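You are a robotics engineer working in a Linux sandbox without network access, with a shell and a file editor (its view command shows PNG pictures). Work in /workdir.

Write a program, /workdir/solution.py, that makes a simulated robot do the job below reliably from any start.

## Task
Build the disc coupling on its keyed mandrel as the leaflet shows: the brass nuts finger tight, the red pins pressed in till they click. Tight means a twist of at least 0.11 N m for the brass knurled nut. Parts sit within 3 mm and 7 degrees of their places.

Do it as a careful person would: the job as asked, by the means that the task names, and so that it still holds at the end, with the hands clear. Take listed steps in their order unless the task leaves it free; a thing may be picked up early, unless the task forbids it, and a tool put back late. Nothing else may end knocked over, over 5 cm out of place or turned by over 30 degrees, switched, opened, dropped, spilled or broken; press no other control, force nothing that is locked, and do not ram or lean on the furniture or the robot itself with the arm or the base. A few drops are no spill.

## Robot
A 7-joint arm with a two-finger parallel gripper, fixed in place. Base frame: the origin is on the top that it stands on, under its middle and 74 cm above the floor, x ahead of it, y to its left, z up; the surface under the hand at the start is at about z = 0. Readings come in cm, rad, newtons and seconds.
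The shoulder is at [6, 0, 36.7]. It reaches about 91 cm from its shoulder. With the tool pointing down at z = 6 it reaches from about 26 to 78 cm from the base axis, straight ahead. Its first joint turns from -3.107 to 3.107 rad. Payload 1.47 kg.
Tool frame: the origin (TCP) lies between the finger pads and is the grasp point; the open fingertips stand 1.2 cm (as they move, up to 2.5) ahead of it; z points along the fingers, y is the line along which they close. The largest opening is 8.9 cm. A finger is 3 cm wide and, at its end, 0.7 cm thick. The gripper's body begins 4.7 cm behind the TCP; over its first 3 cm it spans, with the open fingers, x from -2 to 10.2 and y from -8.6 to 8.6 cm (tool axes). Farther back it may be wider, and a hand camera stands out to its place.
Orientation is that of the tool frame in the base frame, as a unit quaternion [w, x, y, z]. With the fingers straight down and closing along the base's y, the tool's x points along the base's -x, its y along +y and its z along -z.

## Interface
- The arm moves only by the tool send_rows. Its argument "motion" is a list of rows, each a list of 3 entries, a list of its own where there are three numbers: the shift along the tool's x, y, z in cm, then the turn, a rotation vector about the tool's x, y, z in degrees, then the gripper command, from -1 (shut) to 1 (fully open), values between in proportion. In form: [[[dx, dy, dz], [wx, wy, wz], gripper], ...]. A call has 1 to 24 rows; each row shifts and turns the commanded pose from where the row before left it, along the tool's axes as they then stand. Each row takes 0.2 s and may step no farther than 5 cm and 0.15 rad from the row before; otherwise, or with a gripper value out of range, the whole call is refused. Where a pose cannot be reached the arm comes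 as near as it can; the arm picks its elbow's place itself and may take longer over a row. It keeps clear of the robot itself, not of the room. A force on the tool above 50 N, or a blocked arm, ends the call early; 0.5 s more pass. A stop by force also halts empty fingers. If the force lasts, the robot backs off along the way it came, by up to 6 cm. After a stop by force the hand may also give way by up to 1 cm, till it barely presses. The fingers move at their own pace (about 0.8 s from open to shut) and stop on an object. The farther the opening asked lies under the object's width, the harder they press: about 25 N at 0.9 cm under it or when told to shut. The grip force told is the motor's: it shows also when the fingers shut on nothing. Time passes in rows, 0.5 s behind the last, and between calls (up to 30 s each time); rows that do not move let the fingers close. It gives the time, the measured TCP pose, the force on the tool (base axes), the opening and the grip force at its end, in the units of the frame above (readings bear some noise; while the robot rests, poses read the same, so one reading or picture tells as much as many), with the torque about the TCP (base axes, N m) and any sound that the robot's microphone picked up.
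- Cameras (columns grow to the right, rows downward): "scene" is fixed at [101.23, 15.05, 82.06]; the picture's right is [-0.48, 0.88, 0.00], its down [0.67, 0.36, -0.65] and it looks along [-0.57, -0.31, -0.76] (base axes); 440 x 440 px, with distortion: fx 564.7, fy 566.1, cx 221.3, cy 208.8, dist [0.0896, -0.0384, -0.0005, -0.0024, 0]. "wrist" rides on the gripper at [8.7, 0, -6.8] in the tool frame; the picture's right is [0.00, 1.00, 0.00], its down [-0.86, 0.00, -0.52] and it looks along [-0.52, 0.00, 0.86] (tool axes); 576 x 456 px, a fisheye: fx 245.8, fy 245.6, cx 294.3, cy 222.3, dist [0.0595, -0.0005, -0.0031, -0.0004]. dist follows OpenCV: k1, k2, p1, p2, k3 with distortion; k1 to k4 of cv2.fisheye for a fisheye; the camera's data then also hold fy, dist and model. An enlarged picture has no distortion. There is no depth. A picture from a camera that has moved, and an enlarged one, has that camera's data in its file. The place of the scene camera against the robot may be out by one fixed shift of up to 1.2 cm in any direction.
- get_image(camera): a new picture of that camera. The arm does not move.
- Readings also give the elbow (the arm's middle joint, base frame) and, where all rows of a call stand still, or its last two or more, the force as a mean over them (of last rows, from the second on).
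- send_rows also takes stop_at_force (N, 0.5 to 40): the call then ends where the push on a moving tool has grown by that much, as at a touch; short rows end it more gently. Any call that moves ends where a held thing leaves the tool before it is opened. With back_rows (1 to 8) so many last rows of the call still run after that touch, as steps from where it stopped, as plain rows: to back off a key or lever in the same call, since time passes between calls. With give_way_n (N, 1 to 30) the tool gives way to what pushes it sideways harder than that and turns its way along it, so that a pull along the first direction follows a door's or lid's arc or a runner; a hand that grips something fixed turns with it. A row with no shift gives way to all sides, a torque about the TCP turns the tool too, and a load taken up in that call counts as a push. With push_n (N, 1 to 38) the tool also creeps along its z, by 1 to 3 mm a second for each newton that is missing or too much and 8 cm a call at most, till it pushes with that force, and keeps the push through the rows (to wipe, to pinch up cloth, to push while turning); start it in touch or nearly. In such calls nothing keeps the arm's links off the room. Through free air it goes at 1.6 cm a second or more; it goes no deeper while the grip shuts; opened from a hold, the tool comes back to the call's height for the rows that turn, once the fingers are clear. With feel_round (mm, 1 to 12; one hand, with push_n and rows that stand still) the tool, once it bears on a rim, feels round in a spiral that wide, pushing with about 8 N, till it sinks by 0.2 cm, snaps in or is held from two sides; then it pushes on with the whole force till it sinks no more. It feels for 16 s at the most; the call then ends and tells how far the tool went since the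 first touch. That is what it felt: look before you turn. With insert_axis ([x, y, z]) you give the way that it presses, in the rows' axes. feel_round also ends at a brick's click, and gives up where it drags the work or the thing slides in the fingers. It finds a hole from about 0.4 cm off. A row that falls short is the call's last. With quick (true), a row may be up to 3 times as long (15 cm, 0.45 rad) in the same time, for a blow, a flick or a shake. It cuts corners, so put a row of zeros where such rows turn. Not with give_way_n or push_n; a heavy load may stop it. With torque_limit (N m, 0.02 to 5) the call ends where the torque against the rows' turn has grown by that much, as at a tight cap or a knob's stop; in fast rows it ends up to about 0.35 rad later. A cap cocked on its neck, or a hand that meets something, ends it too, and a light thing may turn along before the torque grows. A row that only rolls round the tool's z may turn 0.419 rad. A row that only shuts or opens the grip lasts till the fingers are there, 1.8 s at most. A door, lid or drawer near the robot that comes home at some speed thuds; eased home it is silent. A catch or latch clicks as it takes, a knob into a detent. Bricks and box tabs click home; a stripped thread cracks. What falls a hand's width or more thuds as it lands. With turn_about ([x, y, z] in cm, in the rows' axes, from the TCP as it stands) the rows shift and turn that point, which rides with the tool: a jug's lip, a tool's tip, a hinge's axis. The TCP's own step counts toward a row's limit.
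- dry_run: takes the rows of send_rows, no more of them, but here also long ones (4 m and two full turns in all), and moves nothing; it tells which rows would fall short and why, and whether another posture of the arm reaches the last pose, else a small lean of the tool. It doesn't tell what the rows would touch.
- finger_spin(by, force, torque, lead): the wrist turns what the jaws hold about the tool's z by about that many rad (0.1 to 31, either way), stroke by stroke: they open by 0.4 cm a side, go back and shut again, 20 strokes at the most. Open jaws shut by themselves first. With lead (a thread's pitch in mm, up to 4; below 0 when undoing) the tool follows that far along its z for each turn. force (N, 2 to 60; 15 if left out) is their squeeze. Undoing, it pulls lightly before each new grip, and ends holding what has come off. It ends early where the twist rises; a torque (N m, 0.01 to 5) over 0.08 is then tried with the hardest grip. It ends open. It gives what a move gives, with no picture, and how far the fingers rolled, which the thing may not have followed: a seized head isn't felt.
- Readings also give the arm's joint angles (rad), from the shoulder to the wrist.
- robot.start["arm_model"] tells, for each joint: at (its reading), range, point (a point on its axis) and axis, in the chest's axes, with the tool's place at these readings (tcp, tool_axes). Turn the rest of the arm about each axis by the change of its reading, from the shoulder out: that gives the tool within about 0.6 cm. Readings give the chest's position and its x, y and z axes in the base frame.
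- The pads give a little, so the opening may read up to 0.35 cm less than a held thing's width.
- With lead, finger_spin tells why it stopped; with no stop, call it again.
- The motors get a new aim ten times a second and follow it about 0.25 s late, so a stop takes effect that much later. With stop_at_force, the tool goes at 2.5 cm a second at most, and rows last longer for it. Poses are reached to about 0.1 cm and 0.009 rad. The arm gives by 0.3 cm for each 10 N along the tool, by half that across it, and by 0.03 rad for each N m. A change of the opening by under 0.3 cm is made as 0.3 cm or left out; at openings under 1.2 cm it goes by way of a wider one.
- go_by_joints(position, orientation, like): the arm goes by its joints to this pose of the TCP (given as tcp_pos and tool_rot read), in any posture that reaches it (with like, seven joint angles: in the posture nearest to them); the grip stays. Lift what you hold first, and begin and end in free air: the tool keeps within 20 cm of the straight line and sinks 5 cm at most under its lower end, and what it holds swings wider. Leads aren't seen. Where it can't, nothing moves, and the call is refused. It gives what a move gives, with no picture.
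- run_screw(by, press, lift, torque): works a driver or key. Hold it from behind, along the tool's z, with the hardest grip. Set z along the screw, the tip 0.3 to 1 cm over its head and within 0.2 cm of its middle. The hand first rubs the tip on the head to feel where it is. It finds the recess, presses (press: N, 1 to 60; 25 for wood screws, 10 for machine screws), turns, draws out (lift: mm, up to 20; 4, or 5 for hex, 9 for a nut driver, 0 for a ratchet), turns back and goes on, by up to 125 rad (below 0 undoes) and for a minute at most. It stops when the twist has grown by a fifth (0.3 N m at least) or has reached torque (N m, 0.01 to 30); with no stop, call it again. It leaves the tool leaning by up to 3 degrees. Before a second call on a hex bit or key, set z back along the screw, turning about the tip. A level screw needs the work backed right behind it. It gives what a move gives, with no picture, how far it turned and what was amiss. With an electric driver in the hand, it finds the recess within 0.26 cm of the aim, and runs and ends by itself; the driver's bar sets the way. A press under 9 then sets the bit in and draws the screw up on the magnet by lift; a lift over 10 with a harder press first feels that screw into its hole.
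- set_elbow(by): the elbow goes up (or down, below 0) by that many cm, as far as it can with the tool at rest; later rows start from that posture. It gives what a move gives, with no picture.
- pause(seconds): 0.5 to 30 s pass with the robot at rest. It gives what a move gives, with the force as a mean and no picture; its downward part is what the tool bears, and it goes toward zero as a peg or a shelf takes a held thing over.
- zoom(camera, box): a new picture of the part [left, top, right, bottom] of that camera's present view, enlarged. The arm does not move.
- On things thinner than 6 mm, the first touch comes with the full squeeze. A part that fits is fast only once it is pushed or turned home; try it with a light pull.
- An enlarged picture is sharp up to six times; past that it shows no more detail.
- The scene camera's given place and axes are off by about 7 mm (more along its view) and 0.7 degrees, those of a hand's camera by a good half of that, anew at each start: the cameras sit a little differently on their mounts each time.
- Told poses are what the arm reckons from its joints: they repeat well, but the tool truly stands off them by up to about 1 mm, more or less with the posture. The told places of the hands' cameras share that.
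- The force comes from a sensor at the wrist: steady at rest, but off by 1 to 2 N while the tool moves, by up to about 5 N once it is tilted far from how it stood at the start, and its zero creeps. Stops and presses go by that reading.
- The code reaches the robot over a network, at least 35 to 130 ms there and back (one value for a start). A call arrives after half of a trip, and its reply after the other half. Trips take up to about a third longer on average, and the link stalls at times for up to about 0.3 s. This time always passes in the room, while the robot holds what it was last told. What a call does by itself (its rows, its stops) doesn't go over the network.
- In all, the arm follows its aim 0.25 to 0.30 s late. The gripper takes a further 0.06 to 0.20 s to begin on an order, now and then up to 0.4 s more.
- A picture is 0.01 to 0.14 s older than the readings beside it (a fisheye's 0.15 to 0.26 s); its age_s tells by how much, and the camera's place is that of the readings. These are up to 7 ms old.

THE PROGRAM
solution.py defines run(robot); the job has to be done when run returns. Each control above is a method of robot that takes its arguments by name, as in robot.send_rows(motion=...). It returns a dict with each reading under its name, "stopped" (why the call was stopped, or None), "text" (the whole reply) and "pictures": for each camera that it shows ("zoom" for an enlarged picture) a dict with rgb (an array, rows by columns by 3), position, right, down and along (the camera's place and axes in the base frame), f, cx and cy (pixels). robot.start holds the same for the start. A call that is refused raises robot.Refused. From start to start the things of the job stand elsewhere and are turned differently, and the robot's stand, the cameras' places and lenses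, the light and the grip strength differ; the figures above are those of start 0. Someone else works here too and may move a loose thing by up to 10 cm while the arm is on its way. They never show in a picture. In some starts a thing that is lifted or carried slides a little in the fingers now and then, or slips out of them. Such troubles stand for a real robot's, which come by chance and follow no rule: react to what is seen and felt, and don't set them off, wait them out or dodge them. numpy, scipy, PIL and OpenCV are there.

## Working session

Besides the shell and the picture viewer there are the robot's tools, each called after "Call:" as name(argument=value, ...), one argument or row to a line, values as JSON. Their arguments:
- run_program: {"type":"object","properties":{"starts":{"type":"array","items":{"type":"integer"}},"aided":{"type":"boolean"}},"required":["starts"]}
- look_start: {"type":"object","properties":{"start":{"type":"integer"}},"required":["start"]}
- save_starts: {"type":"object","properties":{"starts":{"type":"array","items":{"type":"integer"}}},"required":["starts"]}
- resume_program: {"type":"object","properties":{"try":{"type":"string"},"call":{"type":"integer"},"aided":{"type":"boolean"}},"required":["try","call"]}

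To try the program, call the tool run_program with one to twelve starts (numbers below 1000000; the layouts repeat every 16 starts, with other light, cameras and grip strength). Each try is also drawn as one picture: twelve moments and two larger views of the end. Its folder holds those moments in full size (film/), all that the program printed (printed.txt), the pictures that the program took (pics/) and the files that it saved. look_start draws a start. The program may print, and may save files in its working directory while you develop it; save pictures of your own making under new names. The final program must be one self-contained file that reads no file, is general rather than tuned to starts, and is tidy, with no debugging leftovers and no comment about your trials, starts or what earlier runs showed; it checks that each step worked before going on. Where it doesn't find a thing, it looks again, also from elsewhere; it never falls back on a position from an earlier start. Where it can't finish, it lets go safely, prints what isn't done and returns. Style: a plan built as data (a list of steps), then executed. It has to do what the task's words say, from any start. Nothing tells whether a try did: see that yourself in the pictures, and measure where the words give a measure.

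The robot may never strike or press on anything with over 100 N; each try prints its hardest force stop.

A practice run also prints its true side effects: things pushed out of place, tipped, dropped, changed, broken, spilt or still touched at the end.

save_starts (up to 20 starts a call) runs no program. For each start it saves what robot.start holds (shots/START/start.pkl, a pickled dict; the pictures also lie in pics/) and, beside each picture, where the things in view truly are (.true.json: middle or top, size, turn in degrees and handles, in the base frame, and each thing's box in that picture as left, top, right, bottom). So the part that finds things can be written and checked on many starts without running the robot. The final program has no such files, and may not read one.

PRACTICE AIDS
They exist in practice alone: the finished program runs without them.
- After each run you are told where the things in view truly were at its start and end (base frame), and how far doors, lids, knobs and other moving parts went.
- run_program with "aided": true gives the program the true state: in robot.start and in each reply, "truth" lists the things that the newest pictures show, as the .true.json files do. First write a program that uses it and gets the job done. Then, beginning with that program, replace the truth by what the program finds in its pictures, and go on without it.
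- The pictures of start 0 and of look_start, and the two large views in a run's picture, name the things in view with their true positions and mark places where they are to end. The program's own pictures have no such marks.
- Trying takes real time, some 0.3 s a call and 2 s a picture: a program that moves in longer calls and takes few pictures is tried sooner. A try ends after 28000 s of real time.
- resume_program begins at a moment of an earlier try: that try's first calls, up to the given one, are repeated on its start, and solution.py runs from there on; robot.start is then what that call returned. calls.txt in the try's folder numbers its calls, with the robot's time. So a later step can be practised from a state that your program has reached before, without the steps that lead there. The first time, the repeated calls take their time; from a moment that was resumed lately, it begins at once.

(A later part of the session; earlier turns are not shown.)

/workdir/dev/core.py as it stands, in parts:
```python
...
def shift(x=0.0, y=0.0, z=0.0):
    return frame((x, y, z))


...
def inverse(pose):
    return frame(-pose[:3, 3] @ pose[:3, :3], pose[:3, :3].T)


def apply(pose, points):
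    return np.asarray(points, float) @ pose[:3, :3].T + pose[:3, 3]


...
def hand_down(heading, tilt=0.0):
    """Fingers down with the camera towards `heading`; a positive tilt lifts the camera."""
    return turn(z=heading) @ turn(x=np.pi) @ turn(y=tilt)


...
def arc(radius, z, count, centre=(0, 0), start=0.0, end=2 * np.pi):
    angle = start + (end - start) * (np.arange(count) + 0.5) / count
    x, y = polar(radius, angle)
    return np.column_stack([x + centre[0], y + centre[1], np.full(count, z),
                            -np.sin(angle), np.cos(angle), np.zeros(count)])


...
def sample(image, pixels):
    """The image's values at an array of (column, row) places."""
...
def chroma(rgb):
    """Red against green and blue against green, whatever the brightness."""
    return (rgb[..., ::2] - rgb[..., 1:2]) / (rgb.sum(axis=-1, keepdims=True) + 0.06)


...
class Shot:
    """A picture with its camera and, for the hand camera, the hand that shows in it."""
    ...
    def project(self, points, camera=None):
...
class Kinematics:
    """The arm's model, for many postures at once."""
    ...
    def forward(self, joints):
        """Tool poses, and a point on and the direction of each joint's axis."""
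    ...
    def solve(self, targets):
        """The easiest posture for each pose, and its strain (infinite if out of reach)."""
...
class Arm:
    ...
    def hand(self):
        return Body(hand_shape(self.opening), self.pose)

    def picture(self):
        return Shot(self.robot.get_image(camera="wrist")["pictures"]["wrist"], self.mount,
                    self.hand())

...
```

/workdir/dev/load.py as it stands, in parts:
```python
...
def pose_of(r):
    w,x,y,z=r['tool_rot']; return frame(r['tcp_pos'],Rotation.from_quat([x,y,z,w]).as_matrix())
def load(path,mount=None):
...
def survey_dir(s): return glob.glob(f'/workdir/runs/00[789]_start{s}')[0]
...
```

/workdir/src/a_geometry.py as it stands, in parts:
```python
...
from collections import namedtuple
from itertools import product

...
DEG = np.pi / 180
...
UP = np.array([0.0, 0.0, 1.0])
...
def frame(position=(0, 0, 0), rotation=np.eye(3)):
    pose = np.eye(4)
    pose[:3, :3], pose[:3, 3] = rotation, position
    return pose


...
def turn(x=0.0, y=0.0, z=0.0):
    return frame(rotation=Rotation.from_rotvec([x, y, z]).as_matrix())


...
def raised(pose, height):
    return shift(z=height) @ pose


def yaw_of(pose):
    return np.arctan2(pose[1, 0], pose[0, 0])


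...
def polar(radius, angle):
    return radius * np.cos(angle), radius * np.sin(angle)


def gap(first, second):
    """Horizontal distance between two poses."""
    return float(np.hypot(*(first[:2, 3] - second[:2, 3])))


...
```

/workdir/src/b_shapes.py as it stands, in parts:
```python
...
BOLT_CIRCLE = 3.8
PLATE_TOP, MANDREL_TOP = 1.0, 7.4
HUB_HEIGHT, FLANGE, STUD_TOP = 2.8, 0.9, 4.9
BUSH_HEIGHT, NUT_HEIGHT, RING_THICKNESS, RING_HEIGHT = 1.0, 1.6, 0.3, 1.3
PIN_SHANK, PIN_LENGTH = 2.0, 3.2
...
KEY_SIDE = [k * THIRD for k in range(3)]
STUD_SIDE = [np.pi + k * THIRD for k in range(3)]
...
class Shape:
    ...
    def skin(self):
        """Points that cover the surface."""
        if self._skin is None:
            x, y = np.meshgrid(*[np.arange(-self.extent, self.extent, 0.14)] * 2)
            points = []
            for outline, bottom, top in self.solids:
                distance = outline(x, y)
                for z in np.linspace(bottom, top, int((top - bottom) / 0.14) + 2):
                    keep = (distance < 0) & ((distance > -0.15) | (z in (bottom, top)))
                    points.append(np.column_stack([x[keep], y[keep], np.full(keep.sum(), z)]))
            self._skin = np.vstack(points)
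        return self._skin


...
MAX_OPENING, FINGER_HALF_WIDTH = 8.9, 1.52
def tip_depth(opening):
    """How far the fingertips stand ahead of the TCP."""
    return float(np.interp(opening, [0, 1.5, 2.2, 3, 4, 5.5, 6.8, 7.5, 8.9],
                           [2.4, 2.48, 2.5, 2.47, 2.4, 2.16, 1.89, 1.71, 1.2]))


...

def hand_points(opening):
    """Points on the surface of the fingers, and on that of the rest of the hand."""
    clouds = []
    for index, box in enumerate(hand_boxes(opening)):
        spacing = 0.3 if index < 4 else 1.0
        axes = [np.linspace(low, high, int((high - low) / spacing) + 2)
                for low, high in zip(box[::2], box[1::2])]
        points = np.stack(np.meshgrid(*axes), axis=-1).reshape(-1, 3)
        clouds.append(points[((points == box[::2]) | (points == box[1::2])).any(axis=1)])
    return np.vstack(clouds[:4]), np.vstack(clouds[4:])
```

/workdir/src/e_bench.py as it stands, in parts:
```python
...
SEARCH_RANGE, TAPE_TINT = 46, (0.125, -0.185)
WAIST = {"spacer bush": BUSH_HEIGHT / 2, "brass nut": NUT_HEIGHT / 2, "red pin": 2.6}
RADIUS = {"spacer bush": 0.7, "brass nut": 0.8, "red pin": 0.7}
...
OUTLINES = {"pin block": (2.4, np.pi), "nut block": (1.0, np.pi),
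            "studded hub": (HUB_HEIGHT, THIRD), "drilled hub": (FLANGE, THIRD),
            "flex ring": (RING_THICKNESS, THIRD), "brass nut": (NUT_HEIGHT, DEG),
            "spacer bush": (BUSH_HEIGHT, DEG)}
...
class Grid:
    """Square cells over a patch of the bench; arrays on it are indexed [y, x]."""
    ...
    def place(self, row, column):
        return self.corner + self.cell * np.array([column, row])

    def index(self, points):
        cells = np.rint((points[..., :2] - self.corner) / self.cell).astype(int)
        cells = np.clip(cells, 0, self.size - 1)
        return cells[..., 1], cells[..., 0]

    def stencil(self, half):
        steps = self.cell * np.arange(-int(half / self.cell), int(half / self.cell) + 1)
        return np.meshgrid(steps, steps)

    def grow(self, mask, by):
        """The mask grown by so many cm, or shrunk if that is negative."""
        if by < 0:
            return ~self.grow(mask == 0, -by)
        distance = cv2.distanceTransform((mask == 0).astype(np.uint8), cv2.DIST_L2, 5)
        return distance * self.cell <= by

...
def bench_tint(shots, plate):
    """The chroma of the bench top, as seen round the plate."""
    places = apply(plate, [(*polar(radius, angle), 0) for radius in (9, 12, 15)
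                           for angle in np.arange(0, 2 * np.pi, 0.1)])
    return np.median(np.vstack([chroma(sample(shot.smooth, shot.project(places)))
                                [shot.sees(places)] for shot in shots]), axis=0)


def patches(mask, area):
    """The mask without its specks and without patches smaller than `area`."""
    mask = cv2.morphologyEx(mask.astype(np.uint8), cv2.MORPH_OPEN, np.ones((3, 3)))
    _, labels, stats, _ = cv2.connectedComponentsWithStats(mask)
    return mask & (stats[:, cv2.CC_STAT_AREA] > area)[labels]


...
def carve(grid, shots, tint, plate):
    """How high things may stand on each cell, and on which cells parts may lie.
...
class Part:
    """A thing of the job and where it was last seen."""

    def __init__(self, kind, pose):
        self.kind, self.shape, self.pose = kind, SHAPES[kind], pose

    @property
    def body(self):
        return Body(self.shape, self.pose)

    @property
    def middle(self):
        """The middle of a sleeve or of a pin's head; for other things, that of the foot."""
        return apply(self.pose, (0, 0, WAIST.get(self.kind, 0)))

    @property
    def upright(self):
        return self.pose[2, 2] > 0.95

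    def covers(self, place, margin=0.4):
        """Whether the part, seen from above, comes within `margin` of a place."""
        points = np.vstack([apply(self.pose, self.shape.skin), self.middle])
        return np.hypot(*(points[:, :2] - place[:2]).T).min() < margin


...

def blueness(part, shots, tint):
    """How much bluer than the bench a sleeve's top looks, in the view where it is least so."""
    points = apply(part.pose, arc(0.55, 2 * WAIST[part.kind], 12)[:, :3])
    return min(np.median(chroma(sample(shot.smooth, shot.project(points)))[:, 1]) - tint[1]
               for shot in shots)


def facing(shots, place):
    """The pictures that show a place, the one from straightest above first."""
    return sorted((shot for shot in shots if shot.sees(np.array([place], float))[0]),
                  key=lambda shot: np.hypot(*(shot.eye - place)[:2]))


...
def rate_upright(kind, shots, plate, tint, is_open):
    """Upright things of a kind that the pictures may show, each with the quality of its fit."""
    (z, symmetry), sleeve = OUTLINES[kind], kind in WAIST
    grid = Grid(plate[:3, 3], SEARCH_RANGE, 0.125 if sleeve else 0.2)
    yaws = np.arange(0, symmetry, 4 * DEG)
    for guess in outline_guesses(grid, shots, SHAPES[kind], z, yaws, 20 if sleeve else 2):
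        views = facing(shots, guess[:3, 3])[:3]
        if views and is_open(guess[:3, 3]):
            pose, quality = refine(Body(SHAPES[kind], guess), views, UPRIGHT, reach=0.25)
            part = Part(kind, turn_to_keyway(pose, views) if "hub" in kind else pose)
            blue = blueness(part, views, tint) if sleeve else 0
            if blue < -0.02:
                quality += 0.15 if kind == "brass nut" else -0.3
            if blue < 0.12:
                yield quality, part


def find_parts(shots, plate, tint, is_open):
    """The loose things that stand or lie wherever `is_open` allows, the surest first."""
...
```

```bash
cd /workdir; python3 - <<'E'
p='src/e_bench.py'; s=open(p).read()
a=s.index('def blueness('); b=s.index('def facing(')
s=s[:a]+'''def top_tint(part, shots, tint):
    """How much redder and bluer than the bench a sleeve's top looks in each picture."""
    points = apply(part.pose, arc(0.55, 2 * WAIST[part.kind], 12)[:, :3])
    return np.array([np.median(chroma(sample(shot.smooth, shot.project(points))), axis=0) - tint
                     for shot in shots]).T


'''+s[b:]
s=s.replace('''            blue = blueness(part, views, tint) if sleeve else 0
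            if blue < -0.02:
                quality += 0.15 if kind == "brass nut" else -0.3
            if blue < 0.12:
                yield quality, part
''','''            if sleeve:
                red, blue = top_tint(part, views, tint)
                quality += (blue.min() < -0.02) * (0.15 if kind == "brass nut" else -0.3)
                quality *= red.max() > 0.03
            yield quality, part
''')
open(p,'w').write(s)
E
cd dev; export OMP_NUM_THREADS=1 OPENBLAS_NUM_THREADS=1; python3 k5.py 5 8 9 10| cut -c1-40; python3 - <<'E'
from load import *
log,shots,truth,m=load(survey_dir(0)); st=log[0][2]; K=Kinematics(st)
print(K.low.round(2),K.high.round(2))
T=shift(45,0,5)@hand_down(0); j,s=K.solve([T]); P,pts,ax=K.forward(j); print(j.round(2),s); print(pts[0].round(1)); print(ax[0].round(2))
for name,a,r in log:
    if name=='go_by_joints': print(r.get('text')); break
print([r['text'] for n,a,r in log if n=='pause'][0])
for n,a,r in log:
    if 'refused' in r: print(np.round(a['position'],1),np.round(a['like'],2))
print(inverse(pose_of(log[0][2]))@Shot(st['pictures']['wrist'],m).told); print(inverse(shots[1].hand.pose)@shots[1].told)
E
```

```text
5 [1, 1, 1, 3, 3, 3, 1, 1] 0.14 7.9s pin
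8 [1, 1, 1, 3, 3, 3, 1, 1] 0.18 7.7s pin
9 [1, 1, 1, 3, 3, 3, 1, 1] 0.20 7.5s FAL
10 [1, 1, 1, 3, 3, 3, 1, 0] 0.24 8.0s pi
[-2.99 -1.96 -2.99  0.01 -2.99 -1.6  -2.99] [2.99 2.   2.99 3.1  2.99 3.05 2.99]
[[-0.    0.41 -0.    2.51 -0.    0.22 -0.  ]] [8.40959196e-05]
[[ 6.   0.  36.7]
 [ 6.   0.  36.7]
 [17.7 -0.  63.6]
 [22.5 -0.  61.5]
 [37.4 -0.  29.7]
 [37.4 -0.  29.7]
 [45.  -0.  20. ]]
[[ 0.    0.    1.  ]
 [ 0.    1.    0.  ]
 [ 0.4  -0.    0.92]
 [ 0.    1.   -0.  ]
 [ 0.21 -0.   -0.98]
 [ 0.    1.   -0.  ]
 [ 0.    0.   -1.  ]]
time_s: 4.0
tcp_pos: [42.53, -13.56, 30.98]
tool_rot: [0.038, 0.961, -0.174, 0.212]
wrist_force: [0.6, -0.2, 0.5]
wrist_torque: [0.03, 0.12, 0.01]
opening: 8.87
grasp_force: 0.1
joint angles: [-0.354, -0.531, -0.002, 2.749, 0.0, 0.489, 0.002]
elbow: [-3.6, 3.62, 64.59]
chest position: [-0.03, 0.0, 36.69]
chest axes: [[1.0, 0.0, 0.0], [0.0, 1.0, 0.0], [0.0, 0.0, 1.0]]
time_s: 5.0
tcp_pos: [42.53, -13.58, 31.02]
tool_rot: [0.037, 0.961, -0.175, 0.213]
wrist_force: [0.5, -0.3, 0.3]
mean force: [0.53, -0.2, 0.4]
wrist_torque: [0.04, 0.09, 0.01]
opening: 8.87
grasp_force: 0.0
joint angles: [-0.354, -0.531, -0.002, 2.747, 0.0, 0.49, 0.003]
elbow: [-3.7, 3.59, 64.6]
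chest position: [-0.03, 0.0, 36.69]
chest axes: [[1.0, 0.0, 0.0], [0.0, 1.0, 0.0], [0.0, 0.0, 1.0]]
[ 17.2 -27.6  31. ] [-1.5  -0.65  0.01  2.71  0.5   1.1  -1.73]
[[ 7.36785833e-04 -8.56091234e-01 -5.16824202e-01  8.62651886e+00]
 [ 9.99999411e-01  2.19031182e-04  1.06278832e-03  2.38292085e-02]
 [-7.96643145e-04 -5.16824681e-01  8.56090892e-01 -6.72731035e+00]
 [ 0.00000000e+00  0.00000000e+00  0.00000000e+00  1.00000000e+00]]
[[-5.91579081e-04 -8.56517841e-01 -5.16117077e-01  8.65070829e+00]
 [ 9.99999698e-01 -7.66739376e-04  1.26225339e-04 -2.93530573e-02]
 [-5.03841540e-04 -5.16116847e-01  8.56518036e-01 -6.75042106e+00]
 [ 0.00000000e+00  0.00000000e+00  0.00000000e+00  1.00000000e+00]]
```

```bash
cd /workdir; python3 - <<'E'
p='src/b_shapes.py'; s=open(p).read()
s=s.replace("keep = (distance < 0) & ((distance > -0.15) | (z in (bottom, top)))","keep = (distance < 0.06) & ((distance > -0.1) | (z in (bottom, top)))")
s=s.replace('''def hand_points(opening):''','''@lru_cache
def hand_points(opening):''')
open(p,'w').write(s)
p='src/a_geometry.py'; s=open(p).read()
s=s.replace("from itertools","from functools import lru_cache\nfrom itertools")
open(p,'w').write(s)
p='src/e_bench.py'; s=open(p).read()
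s=s.replace('''    def covers(self, place, margin=0.4):
        """Whether the part, seen from above, comes within `margin` of a place."""
        points = np.vstack([apply(self.pose, self.shape.skin), self.middle])
''','''    @property
    def points(self):
        return apply(self.pose, self.shape.skin)

    def covers(self, place, margin=0.4):
        """Whether the part, seen from above, comes within `margin` of a place."""
        points = np.vstack([self.points, self.middle])
''')
open(p,'w').write(s)
E
cat > src/f_plan.py <<'E'


# ---------------------------------------------------------------- keeping clear

class Bench:
    """What is known of the bench: the mandrel, what is built on it and what lies about."""

    def __init__(self, plate):
        self.mandrel, self.built, self.loose = Part("mandrel", plate), [], []
        self.grid = Grid(plate[:3, 3], 66, 0.4)
        self.tint = self.relief = self.open = None

    @property
    def parts(self):
        return [self.mandrel, *self.built, *self.loose]

    def fitted(self, kind):
        return next(part for part in self.parts if part.kind == kind)

    def take_stock(self, wide_shots, close_ups):
        """Finds the loose parts anew, and the relief of whatever else stands there."""
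        plate, grid = self.mandrel.pose, self.grid
        self.tint = bench_tint(wide_shots, plate)
        self.relief, self.open = carve(grid, wide_shots + close_ups, self.tint, plate)
        self.loose = find_parts(close_ups, plate, self.tint, self.is_open)
        known = np.zeros(self.relief.shape, np.uint8)
        for part in self.parts:
            known[grid.index(part.points)] = 1
        self.relief[grid.grow(known, 0.9)] = 0

    def is_open(self, place):
        on_plate = self.mandrel.shape.covers(apply(inverse(self.mandrel.pose), place), 0)
        return self.open[self.grid.index(place)] and not on_plate


class Obstacles:
    """How high things stand on a patch of the bench, when grown by various margins."""

    def __init__(self, bench, parts, grid):
        self.grid, self.grown = grid, {}
        self.heights = bench.relief[bench.grid.index(grid.points(0))]
        for part in parts:
            points = part.points
            np.maximum.at(self.heights, grid.index(points), points[:, 2])
        self.heights[[0, -1]] = self.heights[:, [0, -1]] = 0

    def headroom(self, points, margin):
        """The least height of the points over what stands within `margin` of them."""
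        if margin not in self.grown:
            x, y = self.grid.stencil(margin + 1e-6)
            self.grown[margin] = cv2.dilate(self.heights, np.uint8(np.hypot(x, y) < margin + 0.03))
        return (points[..., 2] - self.grown[margin][self.grid.index(points)]).min()


class Planner:
    """Chooses grasps and ways that the arm can reach and that touch nothing."""

    SQUEEZES = [(0.7, 1.5, 0.0), (0.4, 1.0, 0.7), (0.2, 0.6, 2.0)]

    def __init__(self, model, bench, parts):
        self.model, self.bench, self.parts, self.patches = model, bench, parts, {}
        self.wide = Obstacles(bench, parts, bench.grid)

    def near(self, place):
        key = tuple(np.rint(place[:2] / 6))
        if key not in self.patches:
            self.patches[key] = Obstacles(self.bench, self.parts, Grid(6 * np.array(key), 28, 0.1))
        return self.patches[key]

    def tightness(self, pose, openings):
        """A cost for how little room the hand has at a pose; infinite if it would touch."""
        fingers, rest = (apply(pose, np.vstack(cloud))
                         for cloud in zip(*(hand_points(round(w, 1)) for w in openings)))
        obstacles = self.near(pose[:3, 3])
        for finger_margin, margin, cost in self.SQUEEZES:
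            if (obstacles.headroom(fingers, finger_margin) > 0.09
                    and obstacles.headroom(rest, margin) > margin):
                return cost
        return np.inf

    def arm_is_clear(self, joints):
        poses, points, _ = self.model.forward(np.atleast_2d(joints))
        flange = poses[:, :3, 3] - 24 * poses[:, :3, 2]
        links = [np.linspace(points[:, 5], end, 4) for end in (flange, points[:, [3, 5]].mean(1))]
        links = np.reshape(links, (-1, 3))
        links = links[np.hypot(*(links - self.model.shoulder)[:, :2].T) > 22]
        return not len(links) or self.wide.headroom(links, 5.5) > 5.5

    def rank(self, poses, openings, costs):
        """Yields (index, cost, joints) for the usable poses, the best first."""
        costs = np.array([cost + self.tightness(pose, widths)
                          for pose, widths, cost in zip(poses, openings, costs)])
        roomy = np.flatnonzero(np.isfinite(costs))
        if len(roomy):
            joints, strain = self.model.solve(np.array(poses)[roomy])
            total = costs[roomy] + strain + 0.15 * abs(joints[:, 6])
            for k in np.argsort(total):
                if np.isfinite(total[k]) and self.arm_is_clear(joints[k]):
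                    yield roomy[k], total[k], joints[k]

    def way_is_clear(self, first, last, cloud):
        """Whether points that ride with the tool stay clear as the joints go evenly."""
        joints = np.linspace(first, last, int(abs(last - first).max() / 0.02) + 2)
        poses = self.model.forward(joints)[0]
        points = cloud @ poses[:, :3, :3].transpose(0, 2, 1) + poses[:, None, :3, 3]
        return self.wide.headroom(points, 2.0) > 1.8 and self.arm_is_clear(joints)


# ---------------------------------------------------------------- grasps

Grasp = namedtuple("Grasp", "pose width opening cost fit_to_place")


def pinch(point, floor, width, heading, tilt=0.0, offset=0.0, cost=0.0, fit_to_place=True):
    """A grasp round `point` with the fingers' lowest corner at the height `floor`.

    The point lies `offset` from the middle of the pads, towards the camera.
    """
    to_corner = FINGER_HALF_WIDTH + offset * np.sign(tilt)
    depth = (point[2] - floor - to_corner * abs(np.sin(tilt))) / np.cos(tilt)
    pose = frame(point) @ hand_down(heading, tilt) @ shift(-offset, 0, depth - tip_depth(width))
    return Grasp(pose, width, min(width + (0.9 if width < 5 else 1.6), MAX_OPENING), cost,
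                 fit_to_place)


def grasps(part, north):
    """The ways to take hold of a part as it lies; some only serve to move it elsewhere."""
    headings, yaw = north + np.arange(0, 360, 15) * DEG, yaw_of(part.pose)
    corner = [(tilt * DEG, -1.1 * np.sign(tilt), 1 + abs(tilt) / 20) for tilt in (-35, -20, 20, 35)]
    if not part.upright:
        return list(lying_grasps(part))
    if part.kind == "studded hub":
        return [pinch(apply(part.pose, (*polar(1.28, arm), 2.35)), 1.3 - abs(tilt) / 30, 7.04,
                      yaw + arm + side * np.pi / 2, tilt * DEG, cost=abs(tilt) / 8)
                for arm, side, tilt in product(STUD_SIDE, (-1, 1), (0, -20, 20))]
    if part.kind == "drilled hub":
        return [pinch(apply(part.pose, (0, 0, 2.2)), 1.25, 3.8, heading, tilt, offset / 2, cost)
                for heading in headings for tilt, offset, cost in [(0, 0, 0), *corner[1:3]]]
    if part.kind == "flex ring":
        return [pinch(apply(part.pose, (*polar(BOLT_CIRCLE, bush), 0.9)), 0.47, 1.4,
                      yaw + bush + np.pi + aside, tilt, offset, cost + 0.5 * abs(aside))
                for bush, aside in product(KEY_SIDE, np.arange(-150, 181, 30) * DEG)
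                for tilt, offset, cost in [(0, 0, 0), *corner[1:3]]]
    spacer = part.kind == "spacer bush"
    holds = [(0, offset, 2 * abs(offset)) for offset in (0, -0.55, 0.55, -1.1, 1.1)] + corner
    return [pinch(part.middle + (0.2 if spacer else 0.4) * UP, part.pose[2, 3] + (0.2 if spacer else 0.6),
                  2 * RADIUS[part.kind], heading, tilt, offset, cost, spacer or not offset)
            for heading in headings for tilt, offset, cost in holds]


def lying_grasps(part):
    """Grasps of a pin or sleeve on its side.

    To be stood up, it is held with the fingers slanting towards its lower end.
    """
    axis, width = -part.pose[:3, 2], 2 * RADIUS[part.kind]
    ahead, pitch = np.arctan2(axis[1], axis[0]), np.arcsin(axis[2])
    floor = max(0.15, part.middle[2] - 0.55)
    for back, tilt in product((0, 1), np.arange(-40, 61, 10) * DEG):
        slant = (-tilt if back else tilt) - pitch
        for offset in ([-1.1 * np.sign(tilt)] if tilt else (0, -0.9, 0.9)):
            to_place = not back and slant > 34 * DEG
            cost = abs(slant - 50 * DEG) * 3 if to_place else 0.5 + abs(tilt) + abs(offset) / 2
            yield pinch(part.middle, floor, width, ahead + back * np.pi, tilt, offset, cost, to_place)
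    if part.kind == "red pin":
        shank, centre = apply(part.pose, [(0, 0, 1.2), (0, 0, PIN_LENGTH / 2)])
        for side in (1, -1):
            yield pinch(shank, max(0.15, shank[2] - 0.42), 0.6, ahead + (side < 0) * np.pi, 0,
                        -0.95 * side, 3, False)
            for tilt in np.arange(-40, 41, 20) * DEG:
                yield pinch(centre, 0.15, PIN_LENGTH, ahead + side * np.pi / 2, tilt,
                            -1.1 * np.sign(tilt), 5, False)


# ---------------------------------------------------------------- where parts go

# `rise` is the seat's height on its base; the part first meets its guide `entry` above the
# seat, and the fingers let go of it `release` above the seat.
Joint = namedtuple("Joint", "base angles rise entry release")
JOINTS = {
    "studded hub": Joint("mandrel", None, PLATE_TOP, MANDREL_TOP - PLATE_TOP, 0),
    "spacer bush": Joint("studded hub", STUD_SIDE, HUB_HEIGHT, STUD_TOP - HUB_HEIGHT, 0),
    "flex ring": Joint("studded hub", None, HUB_HEIGHT + BUSH_HEIGHT, 1.1, 0),
    "brass nut": Joint("studded hub", STUD_SIDE, HUB_HEIGHT + BUSH_HEIGHT + RING_THICKNESS, 0.8, 0.6),
    "drilled hub": Joint("flex ring", None, RING_HEIGHT, 1.3, 0),
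    "red pin": Joint("drilled hub", KEY_SIDE, FLANGE - PIN_SHANK, PIN_SHANK, 1.0)}


def seat(kind, slot, base):
    """Where a part belongs, given the pose of the part that it goes on."""
    joint = JOINTS[kind]
    return base @ shift(*(polar(BOLT_CIRCLE, joint.angles[slot]) if joint.angles else (0, 0)),
                        joint.rise)


def like_turns(kind):
    """The turns about its axis that make no difference to a part."""
    if kind in WAIST:
        return [turn(z=angle) for angle in np.arange(0, 360, 15) * DEG]
    return [turn(z=angle) for angle in (KEY_SIDE if kind == "flex ring" else [0])]


def nominal_seat(kind, slot, plate):
    base = JOINTS[kind].base
    return seat(kind, slot, plate if base == "mandrel" else nominal_seat(base, 0, plate))
E
cat > dev/k8.py <<'E'
from load import *
import time,sys
cal=pickle.load(open('cal.pkl','rb'))
def bench_of(s):
    log,shots,truth,m=load(survey_dir(s)); m.error=cal[s][1]
    f=f'bench{s}.pkl'; b=Bench(cal[s][0])
    if os.path.exists(f):
        b.tint,b.relief,b.open,L=pickle.load(open(f,'rb')); b.loose=[Part(*l) for l in L]
    else:
        b.take_stock([z for z in shots[1:13] if z.kind!='zoom'],[z for z in shots[1:13] if z.kind=='zoom'])
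        pickle.dump((b.tint,b.relief,b.open,[(p.kind,p.pose) for p in b.loose]),open(f,'wb'))
    return b,Kinematics(log[0][2])
def check(s):
    b,K=bench_of(s); plate=b.mandrel.pose; out=[]; t=time.time(); done=[]
    for kind,n in (('studded hub',1),('spacer bush',3),('flex ring',1),('brass nut',3),('drilled hub',1),('red pin',3)):
        for slot,part in enumerate([p for p in b.loose if p.kind==kind][:n]):
            res=[]
            for parts in ([p for p in b.parts if p is not part and p not in done],[p for p in [b.mandrel]+b.loose if p is not part]):
                P=Planner(K,b,parts); G=grasps(part,yaw_of(plate))
                R=list(P.rank([g.pose for g in G],[(g.width,g.opening) for g in G],[g.cost for g in G]))
                ok=None
                for i,c,j in R:
                    if not G[i].fit_to_place: continue
                    T=[raised(nominal_seat(kind,slot,plate),JOINTS[kind].release)@r@inverse(part.pose)@G[i].pose for r in like_turns(kind)]
                    e=next(P.rank(T,[(G[i].width,G[i].opening)]*len(T),[0]*len(T)),None)
                    if e: ok=(c,e[1]); break
                res.append(ok)
                if ok: break
            d=np.hypot(part.middle[0]-6,part.middle[1])
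            if res[0]: out.append(f'{res[0][0]:.1f}/{res[0][1]:.1f}')
            else: out.append(f'[{kind} r{d:.0f} m{gap(frame(part.middle),plate):.0f} early:{res[1] and np.round(res[1],1)} move:{R and round(R[0][1],1)}]')
            done.append(part); b.built.append(Part(kind,nominal_seat(kind,slot,plate)))
    return f'{s} {time.time()-t:.0f}s '+' '.join(out)
if __name__=='__main__':
  from multiprocessing import Pool
  cv2.setNumThreads(1)
  for l in Pool(2).imap(check,list(map(int,sys.argv[1:])) or range(16)): print(l)
E
cd dev; export OMP_NUM_THREADS=1 OPENBLAS_NUM_THREADS=1; rm -f bench*.pkl; python3 k8.py
```

```text
0 7s 0.1/0.9 0.0/2.1 0.2/2.0 3.1/2.3 0.1/0.1 1.7/0.1 0.0/0.0 [brass nut r73 m30 early:None move:2.0] 0.1/0.3 [red pin r40 m13 early:None move:0.6] [red pin r38 m20 early:None move:0.7] [red pin r30 m23 early:None move:4.0]
1 9s 0.1/0.8 0.1/2.1 0.0/2.1 2.4/2.0 0.0/0.2 0.0/0.1 0.0/0.1 [brass nut r64 m22 early:None move:[]] 0.1/0.2 3.5/1.0 2.5/1.1 [red pin r30 m19 early:[5.2 0.2] move:1.1]
2 10s 0.1/1.0 0.0/2.2 [spacer bush r33 m6 early:[4.1 2.1] move:4.1] 0.0/2.0 0.0/0.1 0.0/0.2 0.9/0.0 0.1/0.0 0.3/0.2 [red pin r30 m13 early:[1.9 0. ] move:1.1] 1.6/1.3 0.4/0.7
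3 8s 0.0/1.5 0.2/2.1 3.1/2.0 1.4/2.0 0.1/0.1 0.0/0.1 3.1/0.0 0.4/0.0 0.1/0.1 [red pin r22 m22 early:None move:1.3] [red pin r27 m15 early:None move:1.0] [red pin r44 m10 early:[1.5 0.1] move:0.7]
4 10s 0.0/0.7 0.0/2.1 0.7/2.0 0.0/2.0 0.6/0.1 0.0/0.2 0.1/0.0 0.4/0.0 0.0/0.2 [red pin r49 m16 early:[1.3 0. ] move:0.8] 0.3/1.3 0.8/0.7
5 9s 0.1/1.0 0.0/2.1 0.0/2.0 0.2/2.1 0.1/0.0 0.0/0.1 0.0/0.0 0.0/0.1 0.0/0.4 1.6/0.8 [red pin r57 m17 early:[1.8 0.3] move:0.6] 1.3/0.8
6 7s 2.2/0.8 0.8/2.1 0.0/2.0 0.0/2.1 0.1/0.0 0.0/0.1 0.0/0.0 0.0/0.1 2.1/1.4 0.3/1.0 [red pin r79 m20 early:None move:3.8] [red pin r81 m27 early:None move:[]]
7 10s 0.1/0.7 0.0/2.2 0.0/2.0 1.8/2.0 0.1/0.1 0.1/0.2 0.0/0.0 0.0/0.1 0.0/0.1 [red pin r45 m10 early:[0.6 0. ] move:0.5] [red pin r45 m15 early:None move:0.7] [red pin r34 m17 early:None move:0.7]
8 10s 0.1/1.1 0.0/2.1 0.0/2.0 0.0/2.1 0.1/0.2 0.2/0.1 0.0/0.0 0.8/0.1 0.5/0.2 [red pin r31 m13 early:[2.7 0.1] move:0.5] [red pin r17 m23 early:None move:2.2] [red pin r36 m6 early:None move:[]]
9 11s 2.1/0.9 0.1/2.1 0.8/2.0 0.0/2.1 0.1/0.0 0.0/0.1 0.2/0.0 0.2/0.1 0.3/0.1 [red pin r23 m35 early:[1.4 0.1] move:1.2] 0.9/1.6 2.9/0.8
10 9s 0.0/0.8 1.9/2.1 0.2/2.0 0.0/2.1 0.1/0.0 0.1/0.1 [brass nut r72 m35 early:None move:4.6] 0.9/0.1 0.2/0.0 1.5/0.8 [red pin r41 m20 early:None move:0.8] [red pin r26 m24 early:None move:[]]
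11 10s 2.1/1.1 0.0/2.1 [spacer bush r17 m28 early:None move:[]] 0.0/2.1 1.0/0.0 0.0/0.2 0.0/0.0 0.1/0.1 0.2/0.1 2.4/0.8 [red pin r49 m18 early:[2.2 0.3] move:0.5] [red pin r12 m32 early:None move:2.6]
12 9s 0.0/0.9 0.4/2.1 1.1/2.0 0.7/2.1 0.1/0.0 0.0/0.1 0.0/0.0 0.1/0.1 0.1/0.0 1.4/0.8 [red pin r41 m10 early:None move:0.6] [red pin r27 m26 early:None move:3.4]
13 9s 0.0/0.8 0.2/2.2 0.1/2.0 0.5/2.0 0.1/0.1 0.8/0.2 0.1/0.0 0.0/0.0 0.4/0.0 [red pin r32 m7 early:None move:[]] 1.6/1.4 [red pin r31 m14 early:None move:7.1]
14 9s 0.2/2.0 0.1/2.1 0.0/2.0 0.0/2.0 0.1/0.1 0.2/0.1 0.0/0.0 0.0/0.1 0.1/1.5 [red pin r52 m8 early:[1.9 0. ] move:1.9] [red pin r40 m7 early:None move:6.1] [red pin r46 m6 early:None move:[]]
15 7s 0.1/1.0 0.0/2.1 0.0/2.0 [spacer bush r52 m6 early:[4.4 0. ] move:4.4] 0.0/0.1 0.2/0.1 0.6/0.0 0.1/0.1 0.0/0.3 [red pin r74 m26 early:None move:1.3] [red pin r55 m6 early:None move:[]] [red pin r55 m10 early:None move:0.5]
```

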